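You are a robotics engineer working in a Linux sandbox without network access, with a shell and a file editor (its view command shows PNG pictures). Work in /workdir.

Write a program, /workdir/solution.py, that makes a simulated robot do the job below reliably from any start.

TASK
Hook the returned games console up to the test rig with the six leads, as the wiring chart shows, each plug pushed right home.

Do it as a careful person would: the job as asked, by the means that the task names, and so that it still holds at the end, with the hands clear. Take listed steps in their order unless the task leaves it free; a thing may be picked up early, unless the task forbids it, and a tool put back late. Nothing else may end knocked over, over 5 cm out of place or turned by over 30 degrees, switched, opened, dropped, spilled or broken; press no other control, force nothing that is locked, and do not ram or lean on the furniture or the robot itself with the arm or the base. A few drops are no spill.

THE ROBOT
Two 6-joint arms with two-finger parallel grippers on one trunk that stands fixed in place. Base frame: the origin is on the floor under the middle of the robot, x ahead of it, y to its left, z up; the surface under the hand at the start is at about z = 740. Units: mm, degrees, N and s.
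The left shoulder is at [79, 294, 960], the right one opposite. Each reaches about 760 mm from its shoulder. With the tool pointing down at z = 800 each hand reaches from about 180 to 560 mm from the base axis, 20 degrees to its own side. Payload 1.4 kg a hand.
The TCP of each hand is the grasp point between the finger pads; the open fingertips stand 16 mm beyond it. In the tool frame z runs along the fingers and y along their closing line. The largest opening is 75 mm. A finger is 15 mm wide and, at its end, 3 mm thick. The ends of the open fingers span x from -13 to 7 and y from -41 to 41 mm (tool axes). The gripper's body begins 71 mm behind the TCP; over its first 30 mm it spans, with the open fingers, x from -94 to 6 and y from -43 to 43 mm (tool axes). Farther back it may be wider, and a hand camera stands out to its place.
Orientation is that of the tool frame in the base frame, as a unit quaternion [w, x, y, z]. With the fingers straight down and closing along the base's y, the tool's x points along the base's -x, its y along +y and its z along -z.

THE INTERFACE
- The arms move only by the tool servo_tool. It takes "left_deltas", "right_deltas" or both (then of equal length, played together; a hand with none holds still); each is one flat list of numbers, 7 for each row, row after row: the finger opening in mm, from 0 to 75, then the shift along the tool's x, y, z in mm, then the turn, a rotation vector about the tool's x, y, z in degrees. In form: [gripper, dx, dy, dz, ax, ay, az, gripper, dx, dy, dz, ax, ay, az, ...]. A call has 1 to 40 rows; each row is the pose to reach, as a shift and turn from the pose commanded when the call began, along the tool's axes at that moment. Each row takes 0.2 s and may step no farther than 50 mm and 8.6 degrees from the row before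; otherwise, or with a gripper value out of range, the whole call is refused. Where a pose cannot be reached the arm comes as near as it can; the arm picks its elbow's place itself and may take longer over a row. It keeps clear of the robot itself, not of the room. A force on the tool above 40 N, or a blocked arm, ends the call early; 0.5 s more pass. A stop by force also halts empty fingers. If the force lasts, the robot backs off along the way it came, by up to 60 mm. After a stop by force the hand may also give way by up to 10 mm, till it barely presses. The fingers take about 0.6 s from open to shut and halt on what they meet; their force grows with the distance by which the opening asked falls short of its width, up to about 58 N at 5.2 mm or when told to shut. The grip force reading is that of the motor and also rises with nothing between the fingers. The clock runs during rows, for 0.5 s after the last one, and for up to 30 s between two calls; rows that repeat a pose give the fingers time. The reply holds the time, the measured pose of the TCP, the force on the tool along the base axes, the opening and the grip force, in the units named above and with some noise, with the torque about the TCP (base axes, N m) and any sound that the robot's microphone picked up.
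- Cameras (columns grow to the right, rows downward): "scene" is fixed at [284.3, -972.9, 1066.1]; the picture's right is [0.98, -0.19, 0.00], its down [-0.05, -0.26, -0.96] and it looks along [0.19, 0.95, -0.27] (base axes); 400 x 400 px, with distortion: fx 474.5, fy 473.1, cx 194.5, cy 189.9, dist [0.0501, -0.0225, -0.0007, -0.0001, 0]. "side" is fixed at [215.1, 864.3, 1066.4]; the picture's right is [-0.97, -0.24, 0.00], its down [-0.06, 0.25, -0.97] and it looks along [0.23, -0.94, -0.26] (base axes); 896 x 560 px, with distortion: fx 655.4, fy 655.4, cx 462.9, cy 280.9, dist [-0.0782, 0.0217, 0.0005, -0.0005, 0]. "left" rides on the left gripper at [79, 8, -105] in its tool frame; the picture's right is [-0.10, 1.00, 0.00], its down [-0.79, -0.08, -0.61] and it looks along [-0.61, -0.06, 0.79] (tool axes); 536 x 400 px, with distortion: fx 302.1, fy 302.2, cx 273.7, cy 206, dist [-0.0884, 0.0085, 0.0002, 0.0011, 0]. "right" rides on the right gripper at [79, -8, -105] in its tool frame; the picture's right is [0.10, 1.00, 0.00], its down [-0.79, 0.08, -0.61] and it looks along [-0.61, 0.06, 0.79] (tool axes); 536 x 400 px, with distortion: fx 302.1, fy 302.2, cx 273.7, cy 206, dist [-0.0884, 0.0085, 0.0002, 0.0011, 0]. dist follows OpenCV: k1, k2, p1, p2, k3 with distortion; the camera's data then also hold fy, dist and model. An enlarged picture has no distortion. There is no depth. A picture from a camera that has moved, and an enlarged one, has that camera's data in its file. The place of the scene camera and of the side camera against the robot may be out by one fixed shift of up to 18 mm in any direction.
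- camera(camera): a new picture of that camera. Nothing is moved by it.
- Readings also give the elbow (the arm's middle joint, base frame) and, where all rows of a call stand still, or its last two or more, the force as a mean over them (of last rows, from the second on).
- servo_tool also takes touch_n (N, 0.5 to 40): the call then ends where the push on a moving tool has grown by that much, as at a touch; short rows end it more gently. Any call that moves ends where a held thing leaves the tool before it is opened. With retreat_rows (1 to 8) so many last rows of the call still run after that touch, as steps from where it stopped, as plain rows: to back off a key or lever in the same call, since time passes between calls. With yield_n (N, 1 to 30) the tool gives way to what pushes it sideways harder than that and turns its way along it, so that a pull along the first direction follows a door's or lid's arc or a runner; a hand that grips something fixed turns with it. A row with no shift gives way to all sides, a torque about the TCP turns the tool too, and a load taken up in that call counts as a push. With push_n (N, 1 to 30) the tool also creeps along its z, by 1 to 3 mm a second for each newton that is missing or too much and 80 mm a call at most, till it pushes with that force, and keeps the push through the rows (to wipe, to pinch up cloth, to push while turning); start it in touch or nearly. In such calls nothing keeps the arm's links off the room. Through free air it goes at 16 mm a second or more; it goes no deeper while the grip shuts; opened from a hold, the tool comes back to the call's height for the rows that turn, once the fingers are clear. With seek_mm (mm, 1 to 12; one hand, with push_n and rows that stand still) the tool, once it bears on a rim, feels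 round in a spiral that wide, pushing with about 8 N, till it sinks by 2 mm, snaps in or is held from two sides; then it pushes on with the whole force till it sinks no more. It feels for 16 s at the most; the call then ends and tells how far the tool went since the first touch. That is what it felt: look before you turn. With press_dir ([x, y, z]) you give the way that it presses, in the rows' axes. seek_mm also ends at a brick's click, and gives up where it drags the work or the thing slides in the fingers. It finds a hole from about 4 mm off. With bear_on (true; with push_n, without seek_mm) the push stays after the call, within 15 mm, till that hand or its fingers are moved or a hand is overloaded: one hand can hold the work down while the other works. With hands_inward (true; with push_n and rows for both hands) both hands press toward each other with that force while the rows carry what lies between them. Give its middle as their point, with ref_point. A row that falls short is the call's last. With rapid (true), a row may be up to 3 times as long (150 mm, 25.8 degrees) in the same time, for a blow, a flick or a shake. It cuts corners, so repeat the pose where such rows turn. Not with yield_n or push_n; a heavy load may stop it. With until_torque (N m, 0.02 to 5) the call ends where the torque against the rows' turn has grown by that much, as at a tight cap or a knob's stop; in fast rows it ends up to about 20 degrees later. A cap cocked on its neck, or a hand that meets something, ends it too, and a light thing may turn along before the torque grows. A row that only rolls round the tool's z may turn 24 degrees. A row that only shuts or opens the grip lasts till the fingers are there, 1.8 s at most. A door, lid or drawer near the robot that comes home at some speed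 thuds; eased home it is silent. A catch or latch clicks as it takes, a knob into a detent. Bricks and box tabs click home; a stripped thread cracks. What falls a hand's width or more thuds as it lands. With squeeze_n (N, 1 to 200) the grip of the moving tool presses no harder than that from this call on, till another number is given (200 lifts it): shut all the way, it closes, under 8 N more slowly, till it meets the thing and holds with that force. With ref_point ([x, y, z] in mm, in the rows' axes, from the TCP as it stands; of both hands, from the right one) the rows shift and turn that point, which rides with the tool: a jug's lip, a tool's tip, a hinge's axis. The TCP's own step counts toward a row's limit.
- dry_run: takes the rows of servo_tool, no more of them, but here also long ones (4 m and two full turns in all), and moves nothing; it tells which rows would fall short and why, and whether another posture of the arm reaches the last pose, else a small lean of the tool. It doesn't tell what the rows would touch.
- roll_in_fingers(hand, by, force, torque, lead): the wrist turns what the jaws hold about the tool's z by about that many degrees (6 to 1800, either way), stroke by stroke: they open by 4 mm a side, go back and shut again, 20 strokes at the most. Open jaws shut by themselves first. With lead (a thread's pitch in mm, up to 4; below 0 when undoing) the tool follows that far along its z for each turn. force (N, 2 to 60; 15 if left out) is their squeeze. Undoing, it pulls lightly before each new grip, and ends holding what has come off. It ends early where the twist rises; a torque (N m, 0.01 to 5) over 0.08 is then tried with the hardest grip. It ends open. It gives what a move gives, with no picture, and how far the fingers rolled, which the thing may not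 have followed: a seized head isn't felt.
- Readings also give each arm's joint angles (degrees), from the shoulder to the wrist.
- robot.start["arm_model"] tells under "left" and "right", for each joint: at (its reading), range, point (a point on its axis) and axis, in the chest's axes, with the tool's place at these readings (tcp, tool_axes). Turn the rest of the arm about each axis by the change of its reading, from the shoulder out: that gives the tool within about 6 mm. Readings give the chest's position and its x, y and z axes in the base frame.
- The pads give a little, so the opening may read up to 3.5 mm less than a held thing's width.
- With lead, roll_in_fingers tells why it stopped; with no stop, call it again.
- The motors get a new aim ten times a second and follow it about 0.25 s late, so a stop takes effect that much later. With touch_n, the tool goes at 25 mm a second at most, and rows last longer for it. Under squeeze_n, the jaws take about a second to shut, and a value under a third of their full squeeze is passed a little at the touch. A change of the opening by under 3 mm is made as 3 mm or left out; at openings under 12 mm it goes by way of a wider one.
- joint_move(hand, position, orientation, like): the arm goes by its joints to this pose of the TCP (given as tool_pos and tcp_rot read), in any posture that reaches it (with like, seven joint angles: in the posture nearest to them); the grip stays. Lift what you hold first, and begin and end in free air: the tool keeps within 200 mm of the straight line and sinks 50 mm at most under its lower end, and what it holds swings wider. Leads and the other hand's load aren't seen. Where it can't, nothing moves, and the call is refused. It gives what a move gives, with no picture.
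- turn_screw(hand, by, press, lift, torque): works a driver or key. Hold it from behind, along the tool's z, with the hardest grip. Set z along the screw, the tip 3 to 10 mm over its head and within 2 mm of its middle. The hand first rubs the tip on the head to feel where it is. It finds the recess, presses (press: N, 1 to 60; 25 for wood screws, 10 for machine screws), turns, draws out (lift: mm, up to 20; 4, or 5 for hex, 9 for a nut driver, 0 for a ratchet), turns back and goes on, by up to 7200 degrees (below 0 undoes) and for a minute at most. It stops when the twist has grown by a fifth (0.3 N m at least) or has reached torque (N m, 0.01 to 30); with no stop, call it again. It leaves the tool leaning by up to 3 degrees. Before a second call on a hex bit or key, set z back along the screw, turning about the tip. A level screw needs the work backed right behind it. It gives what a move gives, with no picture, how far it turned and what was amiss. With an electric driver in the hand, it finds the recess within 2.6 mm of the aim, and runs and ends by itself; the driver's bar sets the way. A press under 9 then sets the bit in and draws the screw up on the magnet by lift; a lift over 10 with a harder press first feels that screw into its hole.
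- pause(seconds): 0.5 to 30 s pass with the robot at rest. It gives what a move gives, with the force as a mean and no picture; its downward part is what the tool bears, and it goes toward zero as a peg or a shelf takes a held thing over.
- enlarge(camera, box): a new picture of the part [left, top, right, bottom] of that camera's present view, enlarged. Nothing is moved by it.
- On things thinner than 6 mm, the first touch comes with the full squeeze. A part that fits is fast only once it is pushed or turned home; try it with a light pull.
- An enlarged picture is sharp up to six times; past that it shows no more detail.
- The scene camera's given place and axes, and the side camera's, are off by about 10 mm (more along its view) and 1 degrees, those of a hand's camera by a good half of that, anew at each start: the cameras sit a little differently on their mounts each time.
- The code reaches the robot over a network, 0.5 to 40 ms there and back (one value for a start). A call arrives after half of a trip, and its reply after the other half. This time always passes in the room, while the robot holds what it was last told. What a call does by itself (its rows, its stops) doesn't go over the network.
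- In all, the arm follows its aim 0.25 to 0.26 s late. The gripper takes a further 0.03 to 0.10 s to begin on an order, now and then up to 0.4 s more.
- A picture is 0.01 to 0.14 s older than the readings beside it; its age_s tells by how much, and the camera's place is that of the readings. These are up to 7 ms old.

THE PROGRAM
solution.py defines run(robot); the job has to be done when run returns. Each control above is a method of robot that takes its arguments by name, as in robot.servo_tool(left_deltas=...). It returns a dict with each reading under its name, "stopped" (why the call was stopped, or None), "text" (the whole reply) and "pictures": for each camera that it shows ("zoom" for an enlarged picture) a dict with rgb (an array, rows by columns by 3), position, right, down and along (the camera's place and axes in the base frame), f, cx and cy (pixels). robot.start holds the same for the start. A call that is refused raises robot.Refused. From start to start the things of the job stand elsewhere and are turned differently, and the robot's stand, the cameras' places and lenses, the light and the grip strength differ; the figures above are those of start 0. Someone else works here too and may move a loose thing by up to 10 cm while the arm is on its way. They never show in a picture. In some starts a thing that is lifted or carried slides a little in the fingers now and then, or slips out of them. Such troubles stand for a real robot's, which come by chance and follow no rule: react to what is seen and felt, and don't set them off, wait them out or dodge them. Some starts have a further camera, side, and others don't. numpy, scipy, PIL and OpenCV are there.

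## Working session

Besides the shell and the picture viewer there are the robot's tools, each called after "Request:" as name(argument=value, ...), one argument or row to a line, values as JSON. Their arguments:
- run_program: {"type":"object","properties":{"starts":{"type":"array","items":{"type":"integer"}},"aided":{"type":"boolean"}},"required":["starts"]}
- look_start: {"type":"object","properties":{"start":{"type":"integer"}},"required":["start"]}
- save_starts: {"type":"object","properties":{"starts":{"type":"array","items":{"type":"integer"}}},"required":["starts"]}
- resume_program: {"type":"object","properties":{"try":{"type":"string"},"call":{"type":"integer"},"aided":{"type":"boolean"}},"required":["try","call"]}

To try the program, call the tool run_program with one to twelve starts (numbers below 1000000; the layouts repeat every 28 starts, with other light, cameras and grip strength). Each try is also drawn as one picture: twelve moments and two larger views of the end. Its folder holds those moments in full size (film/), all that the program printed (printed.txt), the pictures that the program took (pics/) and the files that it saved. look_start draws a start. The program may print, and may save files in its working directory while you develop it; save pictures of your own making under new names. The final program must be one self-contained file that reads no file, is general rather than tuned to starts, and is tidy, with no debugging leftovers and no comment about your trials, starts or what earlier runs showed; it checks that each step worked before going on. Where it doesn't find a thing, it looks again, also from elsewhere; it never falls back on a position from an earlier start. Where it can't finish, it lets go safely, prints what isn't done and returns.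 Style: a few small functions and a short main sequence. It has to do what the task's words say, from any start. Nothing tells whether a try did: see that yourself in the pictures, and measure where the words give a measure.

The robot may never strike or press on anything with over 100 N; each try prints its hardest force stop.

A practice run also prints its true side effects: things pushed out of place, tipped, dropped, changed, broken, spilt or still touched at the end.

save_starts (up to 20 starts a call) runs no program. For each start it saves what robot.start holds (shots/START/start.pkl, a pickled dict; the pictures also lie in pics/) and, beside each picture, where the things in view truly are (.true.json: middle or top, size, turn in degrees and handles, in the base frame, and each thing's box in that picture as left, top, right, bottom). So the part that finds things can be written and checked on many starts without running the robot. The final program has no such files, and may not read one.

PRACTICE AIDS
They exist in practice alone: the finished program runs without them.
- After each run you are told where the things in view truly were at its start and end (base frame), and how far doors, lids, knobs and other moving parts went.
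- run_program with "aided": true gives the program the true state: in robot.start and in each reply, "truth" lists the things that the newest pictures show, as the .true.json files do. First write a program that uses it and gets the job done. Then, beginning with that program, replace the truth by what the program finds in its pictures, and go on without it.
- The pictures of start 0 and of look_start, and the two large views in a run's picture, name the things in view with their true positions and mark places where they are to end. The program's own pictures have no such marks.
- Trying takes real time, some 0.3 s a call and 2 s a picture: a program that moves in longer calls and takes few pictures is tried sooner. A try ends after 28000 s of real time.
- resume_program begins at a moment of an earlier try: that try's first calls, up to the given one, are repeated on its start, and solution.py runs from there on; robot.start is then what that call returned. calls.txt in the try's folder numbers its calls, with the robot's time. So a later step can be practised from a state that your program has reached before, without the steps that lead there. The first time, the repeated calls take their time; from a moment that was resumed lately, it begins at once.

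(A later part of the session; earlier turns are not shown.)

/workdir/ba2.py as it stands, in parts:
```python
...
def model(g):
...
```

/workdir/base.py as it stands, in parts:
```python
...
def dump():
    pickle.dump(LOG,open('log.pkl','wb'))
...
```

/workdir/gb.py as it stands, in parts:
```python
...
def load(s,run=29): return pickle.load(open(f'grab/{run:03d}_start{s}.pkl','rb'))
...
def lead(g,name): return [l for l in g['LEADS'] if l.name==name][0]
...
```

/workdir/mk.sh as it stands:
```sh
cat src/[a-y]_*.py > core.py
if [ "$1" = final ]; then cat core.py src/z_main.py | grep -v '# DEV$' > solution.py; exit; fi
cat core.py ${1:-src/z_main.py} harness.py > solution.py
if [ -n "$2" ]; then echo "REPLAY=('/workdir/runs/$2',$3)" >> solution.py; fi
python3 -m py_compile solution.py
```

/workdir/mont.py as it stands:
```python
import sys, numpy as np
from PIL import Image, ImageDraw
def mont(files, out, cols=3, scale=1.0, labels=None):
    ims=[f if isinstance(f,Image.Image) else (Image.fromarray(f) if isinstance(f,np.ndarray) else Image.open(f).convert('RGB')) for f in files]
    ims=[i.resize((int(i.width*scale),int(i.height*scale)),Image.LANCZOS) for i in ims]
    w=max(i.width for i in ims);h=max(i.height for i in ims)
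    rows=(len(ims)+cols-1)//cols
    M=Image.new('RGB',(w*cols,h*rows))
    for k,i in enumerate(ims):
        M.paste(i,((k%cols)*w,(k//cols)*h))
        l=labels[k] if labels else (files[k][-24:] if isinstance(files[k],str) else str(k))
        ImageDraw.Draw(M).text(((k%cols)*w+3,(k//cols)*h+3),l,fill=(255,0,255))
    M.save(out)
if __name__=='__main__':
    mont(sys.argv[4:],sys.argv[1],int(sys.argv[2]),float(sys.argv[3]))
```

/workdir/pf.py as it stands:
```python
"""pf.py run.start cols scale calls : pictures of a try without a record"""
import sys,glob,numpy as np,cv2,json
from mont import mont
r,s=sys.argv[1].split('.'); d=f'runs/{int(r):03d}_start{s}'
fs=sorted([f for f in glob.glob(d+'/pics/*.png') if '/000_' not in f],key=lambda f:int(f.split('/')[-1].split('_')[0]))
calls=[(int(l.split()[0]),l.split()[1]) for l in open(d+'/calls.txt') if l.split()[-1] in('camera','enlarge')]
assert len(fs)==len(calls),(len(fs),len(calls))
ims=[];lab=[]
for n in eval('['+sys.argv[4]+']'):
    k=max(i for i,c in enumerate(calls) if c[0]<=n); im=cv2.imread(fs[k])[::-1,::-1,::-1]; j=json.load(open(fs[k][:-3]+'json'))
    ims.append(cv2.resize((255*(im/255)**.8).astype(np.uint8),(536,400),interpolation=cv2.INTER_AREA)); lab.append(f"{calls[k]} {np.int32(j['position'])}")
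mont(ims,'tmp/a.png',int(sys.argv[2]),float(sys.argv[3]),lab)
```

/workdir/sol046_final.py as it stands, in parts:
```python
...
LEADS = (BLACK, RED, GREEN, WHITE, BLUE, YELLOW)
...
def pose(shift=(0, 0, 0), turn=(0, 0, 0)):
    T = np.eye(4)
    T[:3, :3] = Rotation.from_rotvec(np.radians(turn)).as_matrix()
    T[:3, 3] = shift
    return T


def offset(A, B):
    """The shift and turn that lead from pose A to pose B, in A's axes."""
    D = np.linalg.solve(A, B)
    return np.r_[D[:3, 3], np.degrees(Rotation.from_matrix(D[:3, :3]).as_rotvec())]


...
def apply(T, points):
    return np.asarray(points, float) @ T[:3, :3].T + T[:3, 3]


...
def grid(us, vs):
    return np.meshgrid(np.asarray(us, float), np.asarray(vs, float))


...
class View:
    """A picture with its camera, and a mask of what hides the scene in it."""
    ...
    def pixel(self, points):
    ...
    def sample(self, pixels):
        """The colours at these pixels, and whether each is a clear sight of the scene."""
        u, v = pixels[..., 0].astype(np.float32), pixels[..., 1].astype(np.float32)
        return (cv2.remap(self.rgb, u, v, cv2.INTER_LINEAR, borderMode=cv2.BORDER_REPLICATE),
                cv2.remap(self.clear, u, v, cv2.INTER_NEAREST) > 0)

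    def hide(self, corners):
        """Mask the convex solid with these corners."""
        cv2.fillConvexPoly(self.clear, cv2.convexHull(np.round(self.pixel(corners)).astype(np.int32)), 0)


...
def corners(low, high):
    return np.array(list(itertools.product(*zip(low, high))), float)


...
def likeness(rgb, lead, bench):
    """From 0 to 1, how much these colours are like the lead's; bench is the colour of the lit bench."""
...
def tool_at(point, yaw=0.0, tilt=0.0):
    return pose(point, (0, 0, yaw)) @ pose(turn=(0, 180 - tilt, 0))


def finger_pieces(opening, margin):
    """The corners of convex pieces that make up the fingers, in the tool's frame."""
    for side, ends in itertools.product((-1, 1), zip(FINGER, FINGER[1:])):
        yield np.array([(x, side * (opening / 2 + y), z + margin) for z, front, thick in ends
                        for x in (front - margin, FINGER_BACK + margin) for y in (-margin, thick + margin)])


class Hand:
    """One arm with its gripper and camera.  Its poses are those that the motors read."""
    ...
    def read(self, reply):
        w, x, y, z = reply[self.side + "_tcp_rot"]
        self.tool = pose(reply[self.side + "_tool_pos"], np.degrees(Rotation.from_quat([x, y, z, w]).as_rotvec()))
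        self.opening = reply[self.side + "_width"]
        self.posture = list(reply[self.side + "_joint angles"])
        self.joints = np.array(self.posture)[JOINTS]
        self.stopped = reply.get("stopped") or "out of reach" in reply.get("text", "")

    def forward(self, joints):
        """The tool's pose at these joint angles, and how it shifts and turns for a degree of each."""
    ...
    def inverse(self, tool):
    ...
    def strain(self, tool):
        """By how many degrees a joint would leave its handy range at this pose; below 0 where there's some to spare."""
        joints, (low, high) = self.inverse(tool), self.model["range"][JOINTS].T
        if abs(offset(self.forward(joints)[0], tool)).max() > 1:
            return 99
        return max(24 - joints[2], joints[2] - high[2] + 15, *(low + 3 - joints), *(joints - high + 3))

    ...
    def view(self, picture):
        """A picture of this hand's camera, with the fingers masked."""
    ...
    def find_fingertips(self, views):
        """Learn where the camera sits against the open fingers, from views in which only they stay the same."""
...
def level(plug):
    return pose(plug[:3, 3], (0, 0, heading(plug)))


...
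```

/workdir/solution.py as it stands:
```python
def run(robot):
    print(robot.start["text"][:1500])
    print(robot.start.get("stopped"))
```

Request:
resume_program(
  try="047_start213",
  call=576,
)

```text
start 213: the program ran to its end; ended at 731 s after 0 calls; force stops 0; side effects: rig black lead b is still touched; rig red lead is still touched; picture: runs/048_start213/film.png
truly, at the start (base frame, mm): black lead middle [380.0, 52.0, 742.0]; black plug middle [409.0, 259.0, 746.0], turned -8.0 degrees; black plug middle [349.0, -154.0, 746.0], turned 171.0 degrees; red lead middle [496.0, 138.0, 742.0]; red plug middle [490.0, 346.0, 746.0], turned 2.0 degrees; red plug middle [502.0, -69.0, 746.0], turned -178.0 degrees; green lead middle [367.0, 96.0, 743.0]; green plug middle [370.0, 264.0, 746.0], turned 0.0 degrees; green plug middle [360.0, -72.0, 749.0], turned 178.0 degrees; white lead middle [444.0, -370.0, 742.0]; white plug middle [446.0, -206.0, 745.0], turned -1.0 degrees; white plug middle [443.0, -533.0, 745.0], turned 179.0 degrees; blue lead middle [495.0, -382.0, 742.0]; blue plug middle [505.0, -174.0, 745.0], turned -3.0 degrees; blue plug middle [484.0, -590.0, 745.0], turned 177.0 degrees; yellow lead middle [420.0, -315.0, 742.0]
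truly, at the end (base frame, mm): black lead middle [437.0, 123.0, 760.0]; black plug middle [519.0, 267.0, 774.0], turned -89.0 degrees; black plug middle [511.0, -26.0, 774.0], turned -90.0 degrees; red lead middle [471.0, 37.0, 777.0]; red plug middle [517.0, 162.0, 774.0], turned -89.0 degrees; red plug middle [518.0, -72.0, 774.0], turned -95.0 degrees; green lead middle [366.0, 95.0, 743.0]; green plug middle [368.0, 262.0, 746.0], turned -5.0 degrees; green plug middle [388.0, -72.0, 746.0], turned -171.0 degrees; white lead middle [444.0, -370.0, 742.0]; white plug middle [446.0, -206.0, 745.0], turned -1.0 degrees; white plug middle [443.0, -533.0, 745.0], turned 179.0 degrees; blue lead middle [474.0, -323.0, 742.0]; blue plug middle [477.0, -115.0, 745.0], turned -9.0 degrees; blue plug middle [486.0, -531.0, 745.0], turned -175.0 degrees; yellow lead middle [420.0, -315.0, 742.0]
time: 731.0
left_tool_pos: [504.5, -24.3, 788.2]
left_tcp_rot: [0.128, -0.026, 0.991, -0.02]
left_wrist_force: [4.1, -5.2, 2.7]
left_wrist_torque: [-0.02, -0.12, 0.01]
left_width: 12.1
left_gripper_force: 54.0
left_joint angles: [35.5, 87.5, 0.0, 2.4, 76.9, 97.0, 37.7]
left_elbow: [290.9, 135.0, 970.9]
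right_tool_pos: [330.0, -479.9, 899.5]
right_tcp_rot: [0.0, -0.001, 1.0, 0.002]
right_wrist_force: [0.0, 0.3, 1.0]
right_wrist_torque: [-0.01, 0.0, 0.01]
right_width: 74.5
right_gripper_force: 0.2
right_joint angles: [-29.9, 21.9, 0.0, 96.8, 61.3, 89.8, -30.0]
right_elbow: [162.9, -359.0, 1204.9]
left joints allow a turn about the tool's z of: [0.0, 0.0]
chest position: [-0.1, -0.0, 959.8]
chest axes: [[1.0, 0.0, 0.0001], [0.0, 1.0, 0.0], [-0.0001, 0.0, 1.0]]
stops so far: 1
None
```

Request:
resume_program(
  try="047_start213",
  call=581,
)

```text
start 213: the program ran to its end; ended at 737 s after 0 calls; force stops 1, the hardest at 86 N; side effects: none; picture: runs/049_start213/film.png
truly, at the start (base frame, mm): black lead middle [380.0, 52.0, 742.0]; black plug middle [409.0, 259.0, 746.0], turned -8.0 degrees; black plug middle [349.0, -154.0, 746.0], turned 171.0 degrees; red lead middle [496.0, 138.0, 742.0]; red plug middle [490.0, 346.0, 746.0], turned 2.0 degrees; red plug middle [502.0, -69.0, 746.0], turned -178.0 degrees; green lead middle [367.0, 96.0, 743.0]; green plug middle [370.0, 264.0, 746.0], turned 0.0 degrees; green plug middle [360.0, -72.0, 749.0], turned 178.0 degrees; white lead middle [444.0, -370.0, 742.0]; white plug middle [446.0, -206.0, 745.0], turned -1.0 degrees; white plug middle [443.0, -533.0, 745.0], turned 179.0 degrees; blue lead middle [495.0, -382.0, 742.0]; blue plug middle [505.0, -174.0, 745.0], turned -3.0 degrees; blue plug middle [484.0, -590.0, 745.0], turned 177.0 degrees; yellow lead middle [420.0, -315.0, 742.0]
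truly, at the end (base frame, mm): black lead middle [433.0, 135.0, 749.0]; black plug middle [519.0, 267.0, 774.0], turned -89.0 degrees; black plug middle [512.0, -27.0, 747.0], turned -113.0 degrees; red lead middle [464.0, 41.0, 769.0]; red plug middle [517.0, 162.0, 774.0], turned -89.0 degrees; red plug middle [518.0, -72.0, 774.0], turned -95.0 degrees; green lead middle [366.0, 95.0, 743.0]; green plug middle [368.0, 262.0, 746.0], turned -5.0 degrees; green plug middle [388.0, -72.0, 746.0], turned -171.0 degrees; white lead middle [444.0, -370.0, 742.0]; white plug middle [446.0, -206.0, 745.0], turned -1.0 degrees; white plug middle [443.0, -533.0, 745.0], turned 179.0 degrees; blue lead middle [474.0, -323.0, 742.0]; blue plug middle [477.0, -115.0, 745.0], turned -9.0 degrees; blue plug middle [486.0, -531.0, 745.0], turned -175.0 degrees; yellow lead middle [420.0, -315.0, 742.0]
time: 737.4
left_tool_pos: [529.5, 115.2, 863.0]
left_tcp_rot: [0.031, -0.012, 0.993, -0.11]
left_wrist_force: [-3.5, 0.4, -2.8]
left_wrist_torque: [-0.11, -0.02, 0.02]
left_width: 74.5
left_gripper_force: 0.0
left_joint angles: [16.4, 79.0, 0.0, 3.7, 90.1, 78.9, 18.5]
left_elbow: [327.9, 222.0, 1009.9]
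right_tool_pos: [331.7, -477.8, 899.5]
right_tcp_rot: [0.0, -0.003, 1.0, 0.002]
right_wrist_force: [-2.5, 1.1, 0.8]
right_wrist_torque: [-0.04, -0.01, 0.07]
right_width: 74.5
right_gripper_force: 0.2
right_joint angles: [-29.7, 22.0, 0.0, 96.8, 61.3, 89.8, -29.9]
right_elbow: [163.9, -358.0, 1204.9]
left joints allow a turn about the tool's z of: [30.0, 0.0]
chest position: [0.3, 0.6, 960.1]
chest axes: [[1.0, 0.0014, 0.0], [-0.0014, 1.0, -0.0002], [0.0, 0.0002, 1.0]]
stops so far: 2, the hardest at 86 N
stopped in row 9 (left hand): the force on the tool passed its limit at 86 N (the readings are from after the stop); the commanded pose is now the measured one
stopped in row 9 (left hand): the force on the tool passed its limit at 86 N (the readings are from after the stop); the commanded pose is now the measured one
```

```bash
cd /workdir; cp sol046_final.py solution.py; grep -h "STOP" runs/04[1-5]_*/log.txt | sed 's/^\[[0-9]* [0-9]*s\] //' | cut -c1-330 | sed 's/[0-9]\+/N/g' | sort | uniq -c | sort -rn | head -12; grep -h "REFUSED\|FAILED rise" runs/04[1-5]_*/log.txt runs/04[1-5]_*/printed.txt | cut -c1-300 | head; grep -c "HEARD.*pop" runs/04[1-5]_*/log.txt | grep -v ":0"; grep -H "UNKNOWN" runs/04[1-5]_*/log.txt | cut -c1-120 | head -40
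```

```text
     17 STOP stopped in row N (right hand): the arm was blocked; the commanded pose is now the measured one []
     16 STOP stopped in row N (left hand): the arm was blocked; the commanded pose is now the measured one []
     15 STOP stopped in row N (left hand): the force on the tool passed its limit at N N (the readings are from after the stop); the commanded pose is now the measured one []
      6 STOP stopped in row N (left hand): the arm was blocked (hand on something outside); the commanded pose is now the measured one []
      2 STOP stopped in row N (right hand): the force on the tool passed its limit at N N (the readings are from after the stop); the commanded pose is now the measured one []
      1 STOP None ['right hand out of reach, approached as far as the arm can: row N (row N: joint N at its end (N is at the shoulder); short by N.N mm and N.N degrees)']
runs/043_start151/log.txt:1
runs/043_start166/log.txt:[1460 2034s] INSPECT AUDIO True UNKNOWN
runs/043_start166/log.txt:[1470 2048s] INSPECT VIDEO True UNKNOWN
runs/043_start166/log.txt:[1480 2061s] INSPECT DC IN True UNKNOWN
```

```bash
cd /workdir; cat lv.sh; sh lv.sh 43 166 1445 1482 | cut -c1-170 | head -50; grep -H "HEARD.*pop" runs/0[34][0-9]_*/log.txt | cut -c1-200 | head -30; grep -h "HEARD" runs/04[1-5]_*/log.txt | sed 's/^\[[0-9]* [0-9]*s\] //; s/[0-9]\+/N/g' | sort | uniq -c | sort -rn | head
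```

```text
# lv.sh run start from to [exclude] [width]
awk -F'[][ ]' -v a=$3 -v b=$4 '$2>=a && $2<=b' runs/$(printf %03d $1)_start$2/log.txt | grep -vE "${5:-line |face | at |shove}" | sed -E 's/ [0-9]+s\]/]/; s/\[\[/T[/; s/\]\)\]/]/; s/, +/ /g; s/\.([] ])/\1/g; s/stopped in //; s/; the commanded.*//' | cut -c1-${6:-105}
[1450] INSPECT USB 2 True [-1.7 0.7 0.6 -1.6 0.3 -3.7] 0.79 hole None
[1453] INSPECT STICK True [-2.3 0 1.1 -1.6 -0.2 -1.1] 0.97 hole None
[1454] seated 12
[1460] INSPECT AUDIO True UNKNOWN
[1463] INSPECT AUDIO IN True [-4.8 0.2 0.8 1.7 -0.2 1.3] 0.83 hole None
[1470] INSPECT VIDEO True UNKNOWN
[1473] INSPECT VIDEO IN True [-2.4 -0.1 0.1 -0.8 2.1 1.1] 0.65 hole None
[1480] INSPECT DC IN True UNKNOWN
runs/037_start40/log.txt:[673 942s] HEARD servo_tool pop
runs/043_start151/log.txt:[244 306s] HEARD servo_tool pop
    433 HEARD servo_tool snap
      1 HEARD servo_tool pop
```

```bash
cd /workdir; python3 - <<'E'
import glob,re,numpy as np
rows=[]
for f in glob.glob('runs/04[345]_*/log.txt'):
    for l in open(f):
        m=re.search(r'INSPECT (.*?) (True|False|\d) \[(.*?)\] ([\d.]+) hole (\S+)',l)
        if m and m.group(2) in('True','3'):
            rows.append((m.group(1),np.array(m.group(3).split(),float),float(m.group(4)),m.group(5),f))
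import collections
by=collections.defaultdict(list)
for r in rows: by[r[0]].append(r)
for k,v in by.items():
    x=np.array([r[1][0] for r in v if r[2]>0.63]); s=np.array([r[2] for r in v]); yw=np.array([r[1][5] for r in v if r[2]>0.63])
    h=[float(r[3]) for r in v if r[3]!='None']
    print(k,len(v),'x',np.percentile(x,[0,5,50,95,100]).round(1),'share',np.percentile(s,[0,5,50]).round(2),'yaw',np.percentile(yw,[0,100]).round(1),'hole max',max(h+[0]))
E
```

```text
VIDEO 78 x [-8.  -3.8 -2.2 -0.8 -0.2] share [0.57 0.71 0.94] yaw [-1.2  1.6] hole max 0
VIDEO IN 55 x [-9.2 -3.4 -1.5 -0.5 -0.4] share [0.59 0.63 0.91] yaw [-4.6  1.1] hole max 0
AUDIO IN 56 x [-4.8 -4.8 -1.  -0.2  0. ] share [0.78 0.81 0.89] yaw [-0.8  1.3] hole max 0
AUDIO 75 x [-5.  -3.5 -1.1 -0.1  3.2] share [0.46 0.78 0.94] yaw [-1.7  0.6] hole max 0
DC IN 82 x [-2.5 -1.9  0.8  1.5  2. ] share [0.52 0.78 0.88] yaw [-1.9  0.5] hole max 0
DC OUT 64 x [-2.7 -0.2  0.5  1.3  2.9] share [0.72 0.76 0.86] yaw [-0.8  3.5] hole max 0
USB 2 77 x [-5.4 -3.7 -2.3 -0.5  0. ] share [0.79 0.86 0.97] yaw [-4.  3.] hole max 0
STICK 53 x [-3.8 -2.8 -1.4 -0.6 -0.2] share [0.71 0.86 0.9 ] yaw [-1.2  0.4] hole max 0
USB 1 81 x [-6.2 -5.5 -4.  -1.8 -0.6] share [0.63 0.68 0.84] yaw [-0.3  4.5] hole max 0
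DRIVE 53 x [-4.9 -4.7 -3.1 -1.3 -1. ] share [0.72 0.74 0.84] yaw [-2.7  1.3] hole max 0
NET 65 x [-3.2 -2.1 -1.1 -0.2  0.4] share [0.77 0.86 0.97] yaw [-2.8  2.3] hole max 0
NET IN 62 x [-4.7 -2.4 -1.2 -0.4 -0.3] share [0.81 0.85 0.92] yaw [-2.7  0.1] hole max 0
```

```bash
cd /workdir; python3 pf.py 47.213 5 0.5 '10,300,330,345,360,375,390,405,420,435,450,465,480,495,510,524,527,533,1311,1491'
```

```text
(no output)
```

View /workdir/tmp/a.png

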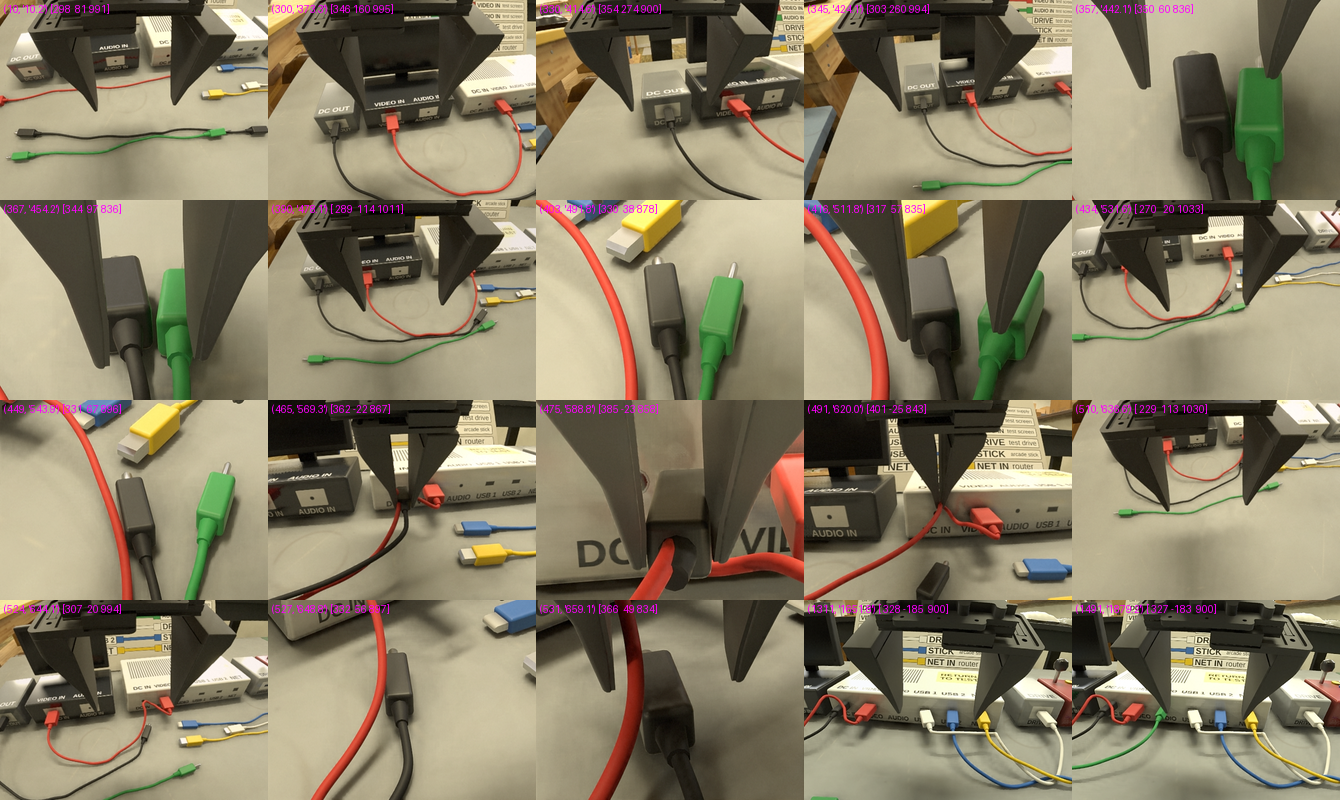

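```bash
cd /workdir; sh mk.sh final; cmp solution.py sol046_final.py; cat > tmp/t.py <<'E'
import pickle,glob,numpy as np,sys
sys.path.insert(0,'/workdir')
from sol046_final import *
np.set_printoptions(precision=1,suppress=True)
st=pickle.load(open(sorted(glob.glob('shots/*/start.pkl'))[0],'rb'))
class R: start=st
h=Hand(R,'left',{})
print(h.model['range'])
for j in ([35.5,87.5,2.4,76.9,97,37.7],[16.4,79,3.7,90.1,78.9,18.5],[35.5,87.5,6,76.9,97,37.7],[35.5,87.5,10,76.9,97,37.7],[35.5,87.5,15,76.9,97,37.7]):
    h.joints=np.array(j,float)
    t=tool_at((330,480,900))
    q=h.inverse(t); print(j,q,h.strain(t), offset(h.forward(h.joints)[0],h.forward((h.joints+q)/2)[0]))
E
python3 tmp/t.py; python3 pf.py 47.213 5 0.5 '590,800,880,900,920,935,950,960,970,980,990,1000,1010,1020,1040'
```

```text
[[-148.  173.]
 [ -88.  118.]
 [   0.    0.]
 [   2.  175.]
 [ -88.   88.]
 [   2.  178.]
 [-118.  118.]]
[35.5, 87.5, 2.4, 76.9, 97, 37.7] [-29.8 102.6 -69.3 146.7  90.  -29.8] 93.25993709582808 [-45.6 304.8 -79.5  -5.3   7.8   2.2]
[16.4, 79, 3.7, 90.1, 78.9, 18.5] [-29.8 102.6 -69.3 146.7  90.  -29.8] 93.25993709616843 [ 30.6 212.5 -82.7  -7.6  -0.7   0.8]
[35.5, 87.5, 6, 76.9, 97, 37.7] [-29.8 102.6 -69.3 146.7  90.  -29.8] 93.25993709593665 [-48.8 300.6 -79.2  -3.3   6.8   1.9]
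[35.5, 87.5, 10, 76.9, 97, 37.7] [-29.8 102.6 -69.3 146.7  90.  -29.8] 93.2599371002422 [-52.4 295.9 -79.2  -1.1   5.6   1.5]
[35.5, 87.5, 15, 76.9, 97, 37.7] [-29.8  21.8  96.8  61.4  90.  -29.8] -23.64215372468584 [-55.4 289.6 -77.9   1.8   4.1   1.2]
```

View /workdir/tmp/a.png

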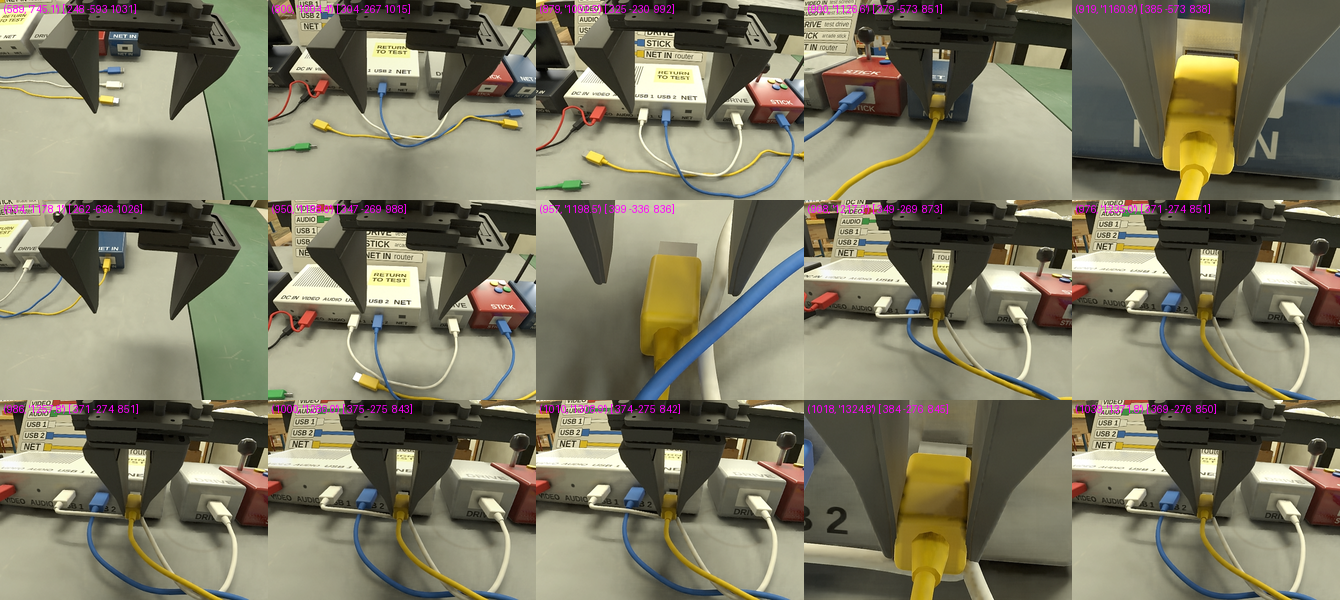

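```bash
cd /workdir; cat src/d_spot.py; sed -n 1,140p src/d_plug.py | grep -n "def " ; ls runs | sed 's/_.*//' | uniq -c | tail -14; du -sh runs; df -h /workdir | tail -1; nproc
```

```text
def plug_shapes(like, lead):
    """Where a map of likeness shows a plug with its cable behind it, as (score, place, way) in complex numbers."""
    def along(us, vs):
        """The likeness on these lines of each try, as an array of tries by us by vs."""
        lines = np.add.outer(us, 1j * np.array(vs))
        spots = np.complex64((tries[:, None, None] + ways[:, None, None] * lines) / MAP_STEP)
        flat = spots.reshape(len(tries), -1)
        return cv2.remap(like, flat.real.copy(), flat.imag.copy(), cv2.INTER_LINEAR).reshape(spots.shape)

    length, width, height = lead.body
    blobs = cv2.GaussianBlur(like, (0, 0), 4 / MAP_STEP) - cv2.GaussianBlur(like, (0, 0), 14 / MAP_STEP)
    shifts = np.add.outer(np.arange(-10, 11, 2) + length / 2, [-2j, 0, 2j]).ravel()
    ways = np.repeat(np.exp(1j * np.radians(np.arange(0, 360, 5))), len(shifts))
    lengthwise = np.linspace(2 - length, -2, 10)
    for row, col in np.argwhere((blobs > 0.15) & (blobs == cv2.dilate(blobs, np.ones((19, 19))))):
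        tries = MAP_STEP * (col + 1j * row) + ways * np.resize(shifts, len(ways))
        body = sum(along(lengthwise, [2 - size / 2, 0, size / 2 - 2]).mean(1).min(1) for size in (width, height)) / 2
        sides = along(lengthwise, [-width / 2 - 8, width / 2 + 8]).mean(1).max(1)
        ahead = along(np.arange(lead.tip + 7, lead.tip + 20, 3), [-3, 0, 3]).max(2).mean(1)
        rear = along(-length - np.arange(8, 32, 3), [-9, -3, -1.5, 0, 1.5, 3, 9])
        shoulders = rear[..., [0, -1]].max(2).mean(1)
        cable = rear[..., 1:-1].max(2).mean(1) - shoulders
        scores = (body - np.max([sides, ahead, shoulders], 0)) * (0.5 + 0.5 * np.clip(2 * cable, 0, 1)) + 0.1 * cable
        yield scores.max(), tries[scores.argmax()], ways[scores.argmax()]


def bench_map(view, height):
    """A level at that height seen from above: its points, their colours, the bench's, and which are in clear sight."""
    xs, ys = grid(np.arange(150, 600, MAP_STEP), view.eye[1] + np.arange(-260, 260, MAP_STEP))
    points = np.stack([xs, ys, np.full_like(xs, height)], -1)
    colours, seen = view.sample(view.pixel(points))
    colours[~seen] = np.median(colours[seen], 0)
    return points, colours, np.float32(cv2.medianBlur(np.uint8(colours), 41)), seen


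def spot_plugs(view, lead, height):
    """The places on a bench of that height that look like a plug of this lead, as (score, pose), the best first."""
    (points, colours, bench, seen), found = bench_map(view, height + lead.body[2] / 2), []
    for sheen in (1, 1.3):
        for score, place, way in plug_shapes(np.float32(likeness(colours, lead, sheen * bench) * seen), lead):
            plug = pose(points[0, 0] + (place.real, place.imag, 0), (0, 0, np.angle(way, True)))
            if score > 0.25 and view.sample(view.pixel(apply(plug, body_corners(lead, 1, 6, 10)))[None])[1].all():
                found.append((score, plug))
    return sorted(found, key=lambda spot: -spot[0])


def spot_strands(view, lead, height):
    """Poses along the stretches of the lead's cable that lie by themselves on a bench of that height."""
    def strip(image, way, near, far):
        """The image's mean over the two bands that run this way, so near and so far to each side."""
        us, vs = grid(*[MAP_STEP * np.arange(-16, 17)] * 2)
        spots = (us + 1j * vs) / np.exp(1j * np.radians(way))
        kernel = (abs(spots.real) < 14) & (near <= abs(spots.imag)) & (abs(spots.imag) < far)
        return cv2.filter2D(np.float32(image), -1, kernel / kernel.sum())

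    points, colours, bench, seen = bench_map(view, height + 2.5)
    like = likeness(colours, lead, bench) * seen
    busy = np.where(seen, np.clip(contrast(colours, bench) / 0.15 - 0.5, 0, 1), 1)
    scores = np.array([strip(like, way, 0, 1.6) - 2 * strip(busy, way, 8, 17) for way in range(0, 180, 10)])
    best = scores.max(0)
    return [pose(points[row, col], (0, 0, 10 * scores[:, row, col].argmax()))
            for row, col in np.argwhere((best > 0.45) & (best == cv2.dilate(best, np.ones((7, 7)))))]


def turned_round(lead, plug):
    return plug @ pose((-lead.body[0], 0, 0), (0, 0, 180))


def cable_over(view, lead, plug, bench):
    """The share of a plug's length along which another lead's cable is seen on top of it."""
    length, width, height = lead.body
    xs, ys = grid(np.arange(-length, 0, 0.5), np.arange(-width / 2, width / 2, 0.5))
    colours = view.sample(view.pixel(apply(plug, np.stack([xs, ys, 0 * xs + height / 2], -1))))[0]
    others = [likeness(colours, other, bench) for other in LEADS if other is not lead]
    foreign = np.max(others, 0) if lead in PLAIN else 1 - likeness(colours, lead, bench)
    widths = (foreign > 0.6).sum(0) / 2
    return ((widths > 3) & (widths < 8)).mean()


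def cable_behind(view, lead, plug):
    """From 0 to 1, how clearly a strand of the lead's colour is seen behind a plug's body."""
    xs, ys = grid(-lead.body[0] - np.arange(15, 28, 2), range(-35, 36))
    colours, seen = view.sample(view.pixel(apply(plug, np.stack([xs, ys, 0 * xs - 1], -1))))
    strand = np.clip(np.minimum(*(contrast(colours, np.roll(colours, k, 0)) for k in (-5, 5))) / 0.3, 0, 1)
    like = np.maximum(*(likeness(colours, lead, np.median(colours[abs(ys) < wide], 0)) for wide in (12, 36)))
    return (strand * like * seen)[abs(ys[:, 0]) < 8].max(0).mean()
9:def corners(low, high):
13:def body_corners(lead, margin=0.0, tip=0.0, boot=0.0):
19:def silhouette(view, plug, solid, rounding):
33:def outline(view, lead, plug):
42:def held_outline(view, lead, plug):
55:def tip_outline(view, lead, plug):
64:def likeness(rgb, lead, bench):
74:def contrast(one, other):
78:def edge_strengths(view, lead, bench, trust, pixels, normals, steps):
86:def fit_plug(view, lead, prior, spread, tries, bench, held=False):
92:    def shapes(plug):
96:    def projected(plug, points, normals):
100:    def support(plug, shape, slack):
107:    def score(plug, body, tip, slack):
111:    def refined(plug):
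      2 036
     12 037
     12 038
     12 039
      1 040
     12 041
      1 042
     12 043
      1 044
     12 045
     12 046
     12 047
      1 048
      1 049
32G	runs
/dev/vda        252G   38G   45G  46% /
2
```

```bash
cd /workdir; cat > tmp/t.py <<'E'
import pickle,glob,numpy as np,sys
def load_rec(path):
    for name in sorted(glob.glob(path + '/rec_*.pkl')):
        with open(name, 'rb') as f:
            while True:
                try: yield pickle.load(f)
                except EOFError: break
for d in sorted(glob.glob('runs/04[135]_*')):
    m={'left':(99,0),'right':(99,0)}
    for e in load_rec(d):
        if isinstance(e[3],dict):
            for s in m:
                if s+'_joint angles' in e[3]: m[s]=min(m[s],(e[3][s+'_joint angles'][3],e[0]))
    if min(m.values())[0]<26: print(d[5:],int(d.split('start')[1])%28,m)
E
python3 tmp/t.py
```

```text
043_start159 19 {'left': (25.5, 63), 'right': (51.2, 877)}
```

```bash
cd /workdir; sed -n 60,78p src/d_plug.py; grep -n "" runs/045_start185/log.txt | awk -F: '$1>30 && $1<62' | cut -c1-150; cat rp.py | head -40; ls runs | grep ^045 | tr '\n' ' '
```

```text
    free = [cv2.pointPolygonTest(body, pixel.tolist(), False) < 0 for pixel in view.pixel(apply(plug, points))]
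    return points[free], normals[free]


def likeness(rgb, lead, bench):
    """From 0 to 1, how much these colours are like the lead's; bench is the colour of the lit bench."""
    r, g, b = np.moveaxis(np.log((rgb + 6) / (bench + 6)), -1, 0)
    tint = np.maximum(np.maximum(r, g), b) - np.minimum(np.minimum(r, g), b)
    grey = np.clip(2 - tint / 0.2, 0, 1)
    return np.clip({"red": (r - g - 0.5 * abs(g - b)) / 0.5, "green": (g - np.maximum(r, b)) / 0.25,
                    "blue": (np.minimum(b - r, 2 * (b - g))) / 0.5, "yellow": (np.minimum(r, g) - b - 0.1) / 0.6,
                    "black": grey * (-g - 0.45) / 0.45, "white": grey * (g - 0.03) / 0.25}[lead.name], 0, 1)


def contrast(one, other):
    return np.linalg.norm((one - other) / (one + other + 30), axis=-1)


def edge_strengths(view, lead, bench, trust, pixels, normals, steps):
31:[79 94s] face [-0.5 -1. 0.2 -0. -0.3 -0.1] 18
32:[79 94s] INSPECT VIDEO 0 empty 0.98
33:[81 97s] face [0.4 -1. 0. -0.3 0.2 -0.1] 33
34:[82 97s] face [0.4 0.7 0.1 0. 0.1 0.1] 15
35:[82 97s] INSPECT VIDEO IN 0 empty 0.97
36:[100 110s] red [(4.43, 491, 368, 89), (2.88, 504, -84, -85), (1.16, 499, 174, 75), (0.52, 481, 85, -105)]
37:[100 110s] ends [(444.9180136570161), (251.72273918210666)] -14.7 -26.15
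38:[100 110s] try red [504.1 -84.7] -85.0
39:[100 110s] hold -4 (6, 0, 25) 2.55
40:[103 115s] plug [498. -86.9 747.4] -85.8 -2 [-5.9 -0.1 2.5 -2.1 -0.8 -0.8] 0.96
41:[103 115s] tail 0.86 4 0.0
42:[103 115s] hold -4 (6, 0, 25) 7.87
43:[104 118s] line [-0.9 0.9 -1.2] [-0. -0.2 0.3 -0.6 -0.2 0. ]
44:[105 118s] plug [500.1 -83.7 747.7] -85.4 -2 [-3. 2.3 0.5 -0.1 -0.8 0.4] 0.96
45:[105 118s] == red VIDEO [500.1 -83.7] -85.4
46:[105 118s] plan VIDEO 35 0
47:[105 118s] hold -4 (6, 0, 35) 3.56
48:[106 122s] line [0.3 -1. -0.9] [-0.1 -0.2 0.1 0. -0.2 0.1]
49:[107 122s] plug [501.6 -83.6 747.9] -85.94 -2 [0. 1.5 0.2 -0.4 -0.1 -0.5] 0.96
50:[108 123s] down -7 1.05 1.02
51:[109 124s] down 5 0.13 2.02
52:[110 126s] width -0.7
53:[111 127s] flat -2 1.0 5.81
54:[113 133s] line [-1.9 1.4 -1.3] [-0. 0.1 -0.7 0.3 0.2 0.1]
55:[114 133s] held [-0. -0. -0.6 -0.9 0. -0. ] 1.0 w -0.7
56:[115 133s] face [1.6 1.1 -0.4 -0.2 0.1 0.1] 31
57:[116 137s] line [0.8 0.6 -0.9] [-0.1 0.1 -0.8 0.5 -0.3 -0.1]
58:[117 137s] face [0.2 -0.1 -0.2 -0.1 -0.2 -0.1] 30
59:[118 140s] line [-0.7 -0.1 -0.7] [-0.1 0.1 -0.8 0.6 -0.3 -0.1]
60:[119 140s] face [-0.1 0.1 -0.2 -0. -0.1 -0.1] 30
61:[119 140s] at [-10.6 -0.1 7.5] []
"""offline replay: python3 rp.py run_dir [upto]; executes solution.py on the record with hooks drawing into IMS"""
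import sys, os, numpy as np
def replay(run_dir, upto=10**9, hook=None, path='solution.py', **over):
    g={'__name__':'sol'}; exec(compile(open(path).read(),path,'exec'),g)
    px=g['Proxy'](None,('/workdir/runs/'+run_dir,upto),save=False); g['PX']=px; g.update(over)
    if hook: hook(g)
    try: g['_main'](px)
    except g['EndOfRecord']: pass
    return g
045_start168 045_start169 045_start177 045_start179 045_start181 045_start185 045_start186 045_start188 045_start194 045_start195 045_start207 045_start222 
```

```bash
cd /workdir; cp -r src src_old11; sh mk.sh; cp solution.py dev047.py; cp sol046_final.py solution.py; cat > ds6.py <<'E'
"""dataset of picks: hover view, pre-grip view, first held view"""
import glob,re,pickle,sys,numpy as np
from rp import replay
out=[]
for d in sorted(glob.glob('runs/03[89]_*')+glob.glob('runs/04[135]_*')):
    hands={}
    def hook(g):
        old=g['Hand'].__init__
        def init(s,*a): old(s,*a); hands[s.side]=s
        g['Hand'].__init__=init
        g['search_socket']=lambda view,socket,guess:(guess,99)
    import builtins
    g={'__name__':'sol'}; exec(compile(open('dev047.py').read(),'x','exec'),g)
    rec=g['load_rec'](d); byn={e[0]:e for e in rec}
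    g['say']=lambda *a:None
    class R: start=g['_unpack'](rec[0][3])
    for side in('left','right'):
        h=g['Hand'](R,side,{}); vs=[]
        for e in rec[1:]:
            if e[1]=='camera' and e[2]['camera']==side:
                vs.append(h.view(g['_unpack'](e[3])['pictures'][side]))
                if len(vs)==3: break
            elif isinstance(e[3],dict) and side+'_tool_pos' in e[3]: h.read(e[3])
        h.find_fingertips(vs); hands[side]=h
    L=open(d+'/log.txt').read().split('\n'); cur=None; last=None
    for l in L:
        m=re.match(r'\[(\d+) \d+s\] (.*)',l)
        if not m: continue
        n,t=int(m.group(1)),m.group(2)
        p=re.match(r'plug \[(.*?)\] (\S+) (-?\d+) \[',t)
        if p:
            last=(n,np.array(p.group(1).split(),float),float(p.group(2)),float(p.group(3)))
            if cur and 'pre' not in cur: cur['pre']=last
        elif re.match(r'== (black|red|green|white|blue|yellow) ',t):
            cur=dict(run=d[5:],lead=t.split()[1],hover=last,out='?'); out.append(cur); h=hands['left' if cur['lead'] in('black','red','green') else 'right']
            cur['cal']=(h.mount,h.told_mount,h.bench); cur['byn']=byn
        elif cur and t.startswith('CROWDED'): cur['out']=t; cur=None
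        elif cur and t.startswith('held') and 'held' not in cur: cur['held']=n
        elif cur and t.startswith('DONE'): cur['out']=t[:10]; cur=None
        elif cur and t.startswith('FAILED') and 'held' not in cur: cur['out']=t; cur=None
    for c in out:
        if 'byn' in c:
            b=c.pop('byn'); side='left' if c['lead'] in('black','red','green') else 'right'
            for k in('hover','pre','held'):
                if c.get(k) is not None:
                    n=c[k] if k=='held' else c[k][0]
                    c[k+'_pic']=b[n][3]['pictures']['zoom']
                    m=n
                    while not(isinstance(b[m][3],dict) and side+'_width' in b[m][3]): m-=1
                    c[k+'_w']=b[m][3][side+'_width']
    print(d,len(out),flush=True)
pickle.dump(out,open('tmp/picks.pkl','wb'))
E
python3 ds6.py | tail -3; ls -la tmp/picks.pkl
```

```text
runs/045_start195 756
runs/045_start207 772
runs/045_start222 787
-rw-r--r-- 1 agent agent 617452421 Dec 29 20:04 tmp/picks.pkl
```

```bash
cd /workdir; cat > t112.py <<'E'
import pickle,numpy as np,cv2,sys
from sol046_final import *
from mont import mont
P=pickle.load(open('tmp/picks.pkl','rb'))
LD={l.name:l for l in LEADS}
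def view_of(c,k):
    p=c[k+'_pic']; v=View(dict(p,rgb=cv2.imdecode(np.frombuffer(p['rgb'],np.uint8),1)))
    v.tool=v.camera@np.linalg.inv(c['cal'][1]); v.camera=v.tool@c['cal'][0]
    for piece in (*finger_pieces(c[k+'_w'],0.3),corners((-94,-62,-85),(9,62,-58))): v.hide(apply(v.tool,piece))
    return v
def plug_of(c,k): return pose(c[k][1],(0,0,c[k][2]))@pose(turn=(c[k][3],0,0))
def beside(view,lead,plug,bench):
    length,width,height=lead.body
    xs,ys=grid(np.arange(-length-4,14-length,0.5),np.arange(-14,14.1,0.5)); ys=ys+0
    out=[]
    for side in(-1,1):
        xs,ys=grid(np.arange(-length-4,14-length,0.5),side*(width/2+np.arange(0,9,0.5)))
        colours,seen=view.sample(view.pixel(apply(level(plug),np.stack([xs,ys,0*xs+2.3-height/2],-1))))
        f=[likeness(colours,o,bench)*seen for o in LEADS if o is not lead]
        out.append([(((x>0.6).sum(0)/2)>2.5).mean() for x in f])
    out=np.max(out,0); return out.max(),[o.name for o in LEADS if o is not lead][out.argmax()]
def small(c,k):
    if k+'_pic' not in c: return np.zeros((400,536,3),np.uint8)
    im=cv2.imdecode(np.frombuffer(c[k+'_pic']['rgb'],np.uint8),1)[::-1,::-1]
    return cv2.resize((255*(im/255)**.8).astype(np.uint8),(536,400),interpolation=cv2.INTER_AREA)
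if __name__=='__main__':
    for c in P:
        c['s']=beside(view_of(c,'hover'),LD[c['lead']],plug_of(c,'hover'),c['cal'][2])
    import collections
    for lo,hi in((0,.1),(.1,.3),(.3,.6),(.6,1.1)):
        S=[c for c in P if lo<=c['s'][0]<hi]
        print(lo,hi,len(S),collections.Counter(c['out'][:22] for c in S).most_common(),collections.Counter(c['s'][1] for c in S).most_common())
    pickle.dump([c['s'] for c in P],open('tmp/s.pkl','wb'))
    S=sorted([c for c in P if 'held' in c],key=lambda c:-c['s'][0])[:24]
    ims=[];lab=[]
    for c in S:
        ims+=[small(c,'hover'),small(c,'held')]; lab+=[f"{c['run']} {c['hover'][0]} {c['s'][0]:.2f} {c['s'][1]}",c['out']]
    mont(ims,'tmp/a.png',8,0.37,lab)
E
python3 t112.py
```

```text
0 0.1 273 [('DONE True ', 255), ('CROWDED something is i', 6), ('DONE False', 5), ('CROWDED there is no ro', 3), ('FAILED connect the arm', 2), ('?', 1), ('CROWDED covered', 1)] [('black', 160), ('red', 106), ('white', 5), ('yellow', 2)]
0.1 0.3 47 [('DONE True ', 42), ('CROWDED something is i', 2), ('CROWDED there is no ro', 2), ('DONE False', 1)] [('black', 35), ('white', 8), ('yellow', 2), ('red', 1), ('green', 1)]
0.3 0.6 106 [('DONE True ', 95), ('CROWDED something is i', 4), ('CROWDED there is no ro', 3), ('CROWDED covered', 2), ('DONE False', 1), ('FAILED connect the arm', 1)] [('black', 83), ('white', 14), ('red', 6), ('green', 2), ('blue', 1)]
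0.6 1.1 361 [('DONE True ', 323), ('CROWDED something is i', 15), ('CROWDED there is no ro', 12), ('CROWDED covered', 5), ('FAILED serve the hand ', 2), ('DONE False', 2), ('FAILED connect the arm', 1), ("CROWDED the plug isn't", 1)] [('black', 279), ('white', 54), ('green', 15), ('red', 5), ('blue', 4), ('yellow', 4)]
```

View /workdir/tmp/a.png

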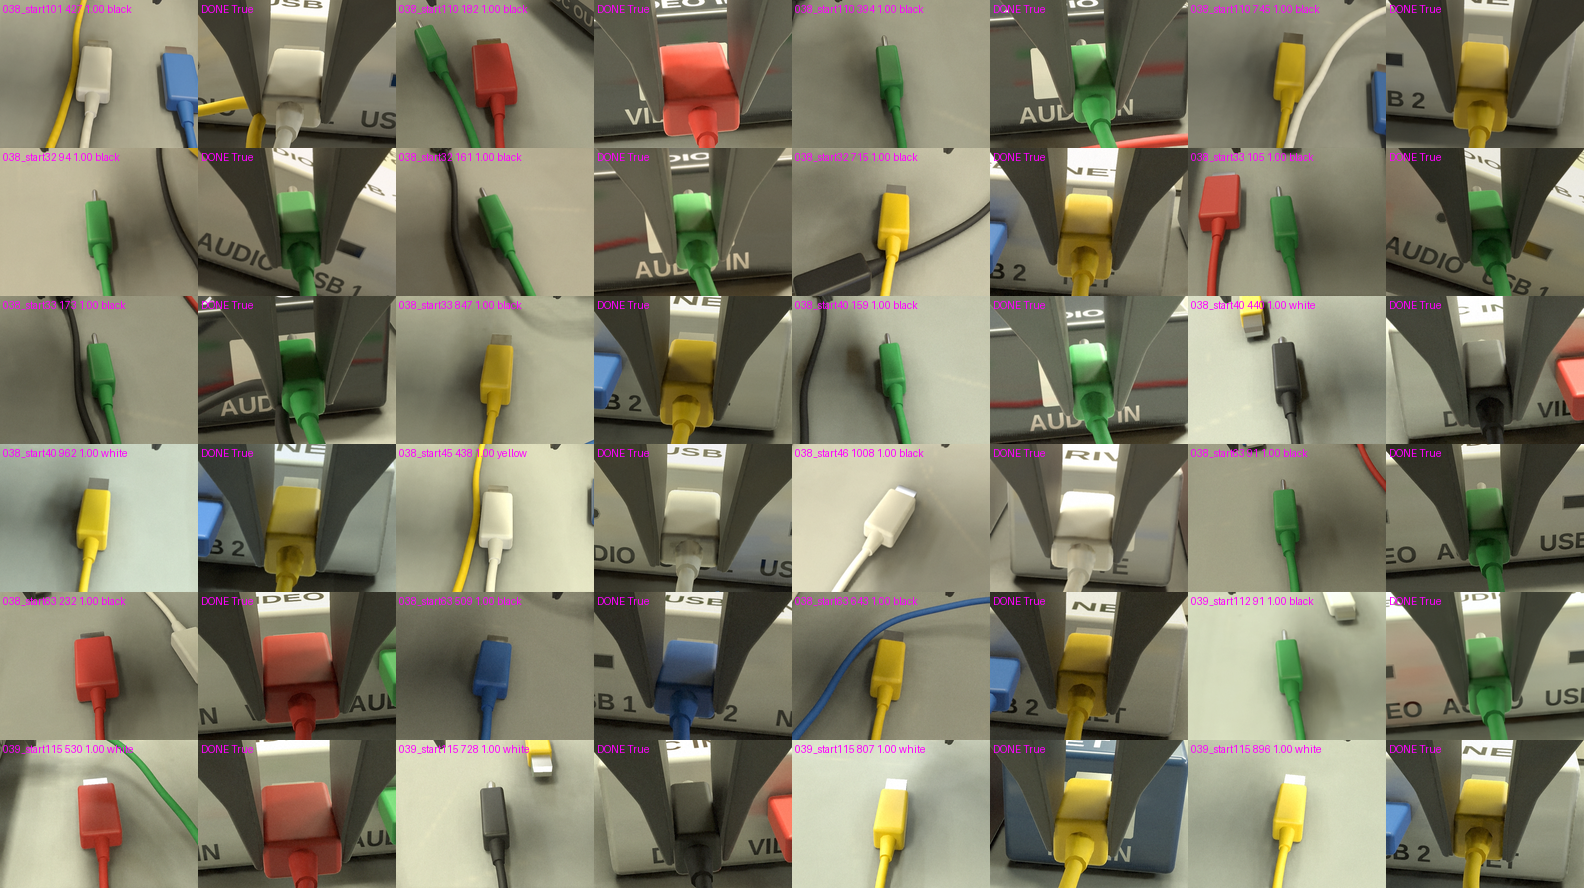

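```bash
cd /workdir; cat > t113.py <<'E'
from t112 import *
def beside(view,lead,plug,bench):
    length,width,height=lead.body
    out=[]
    for side in(-1,1):
        xs,ys=grid(np.arange(-length-4,14-length,0.5),side*(width/2+np.arange(0,16,0.5)))
        colours,seen=view.sample(view.pixel(apply(level(plug),np.stack([xs,ys,0*xs+2.3-height/2],-1))))
        inner,outer=colours[:-8],colours[8:]
        f=[np.minimum(likeness(inner,o,bench),likeness(inner,o,outer))*seen[:-8]*seen[8:] for o in LEADS if o is not lead]
        out.append([(((x[:18]>0.8).sum(0)/2)>=2).mean() for x in f])
    out=np.max(out,0); return out.max(),[o.name for o in LEADS if o is not lead][out.argmax()]
for c in P:
    c['s']=beside(view_of(c,'hover'),LD[c['lead']],plug_of(c,'hover'),c['cal'][2])
import collections
for lo,hi in((0,.1),(.1,.3),(.3,.6),(.6,1.1)):
    S=[c for c in P if lo<=c['s'][0]<hi]
    print(lo,hi,len(S),collections.Counter(c['out'][:22] for c in S).most_common(),collections.Counter(c['s'][1] for c in S).most_common())
S=sorted([c for c in P if 'held' in c],key=lambda c:-c['s'][0])[int(sys.argv[1]):][:24]
ims=[];lab=[]
for c in S:
    ims+=[small(c,'hover'),small(c,'held')]; lab+=[f"{c['run']} {c['hover'][0]} {c['s'][0]:.2f} {c['s'][1]}",c['out']]
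mont(ims,'tmp/a.png',8,0.37,lab)
E
python3 t113.py 0
```

```text
0 0.1 678 [('DONE True ', 631), ('CROWDED something is i', 19), ('DONE False', 8), ('CROWDED there is no ro', 7), ('CROWDED covered', 6), ('FAILED connect the arm', 3), ('FAILED serve the hand ', 2), ('?', 1), ("CROWDED the plug isn't", 1)] [('black', 542), ('red', 130), ('green', 3), ('yellow', 1), ('blue', 1), ('white', 1)]
0.1 0.3 36 [('DONE True ', 28), ('CROWDED there is no ro', 4), ('CROWDED something is i', 3), ('DONE False', 1)] [('black', 21), ('yellow', 5), ('green', 4), ('blue', 3), ('white', 2), ('red', 1)]
0.3 0.6 30 [('DONE True ', 22), ('CROWDED there is no ro', 5), ('CROWDED something is i', 2), ('FAILED connect the arm', 1)] [('black', 17), ('green', 7), ('red', 5), ('white', 1)]
0.6 1.1 43 [('DONE True ', 34), ('CROWDED there is no ro', 4), ('CROWDED something is i', 3), ('CROWDED covered', 2)] [('black', 20), ('yellow', 9), ('blue', 5), ('red', 4), ('green', 3), ('white', 2)]
```

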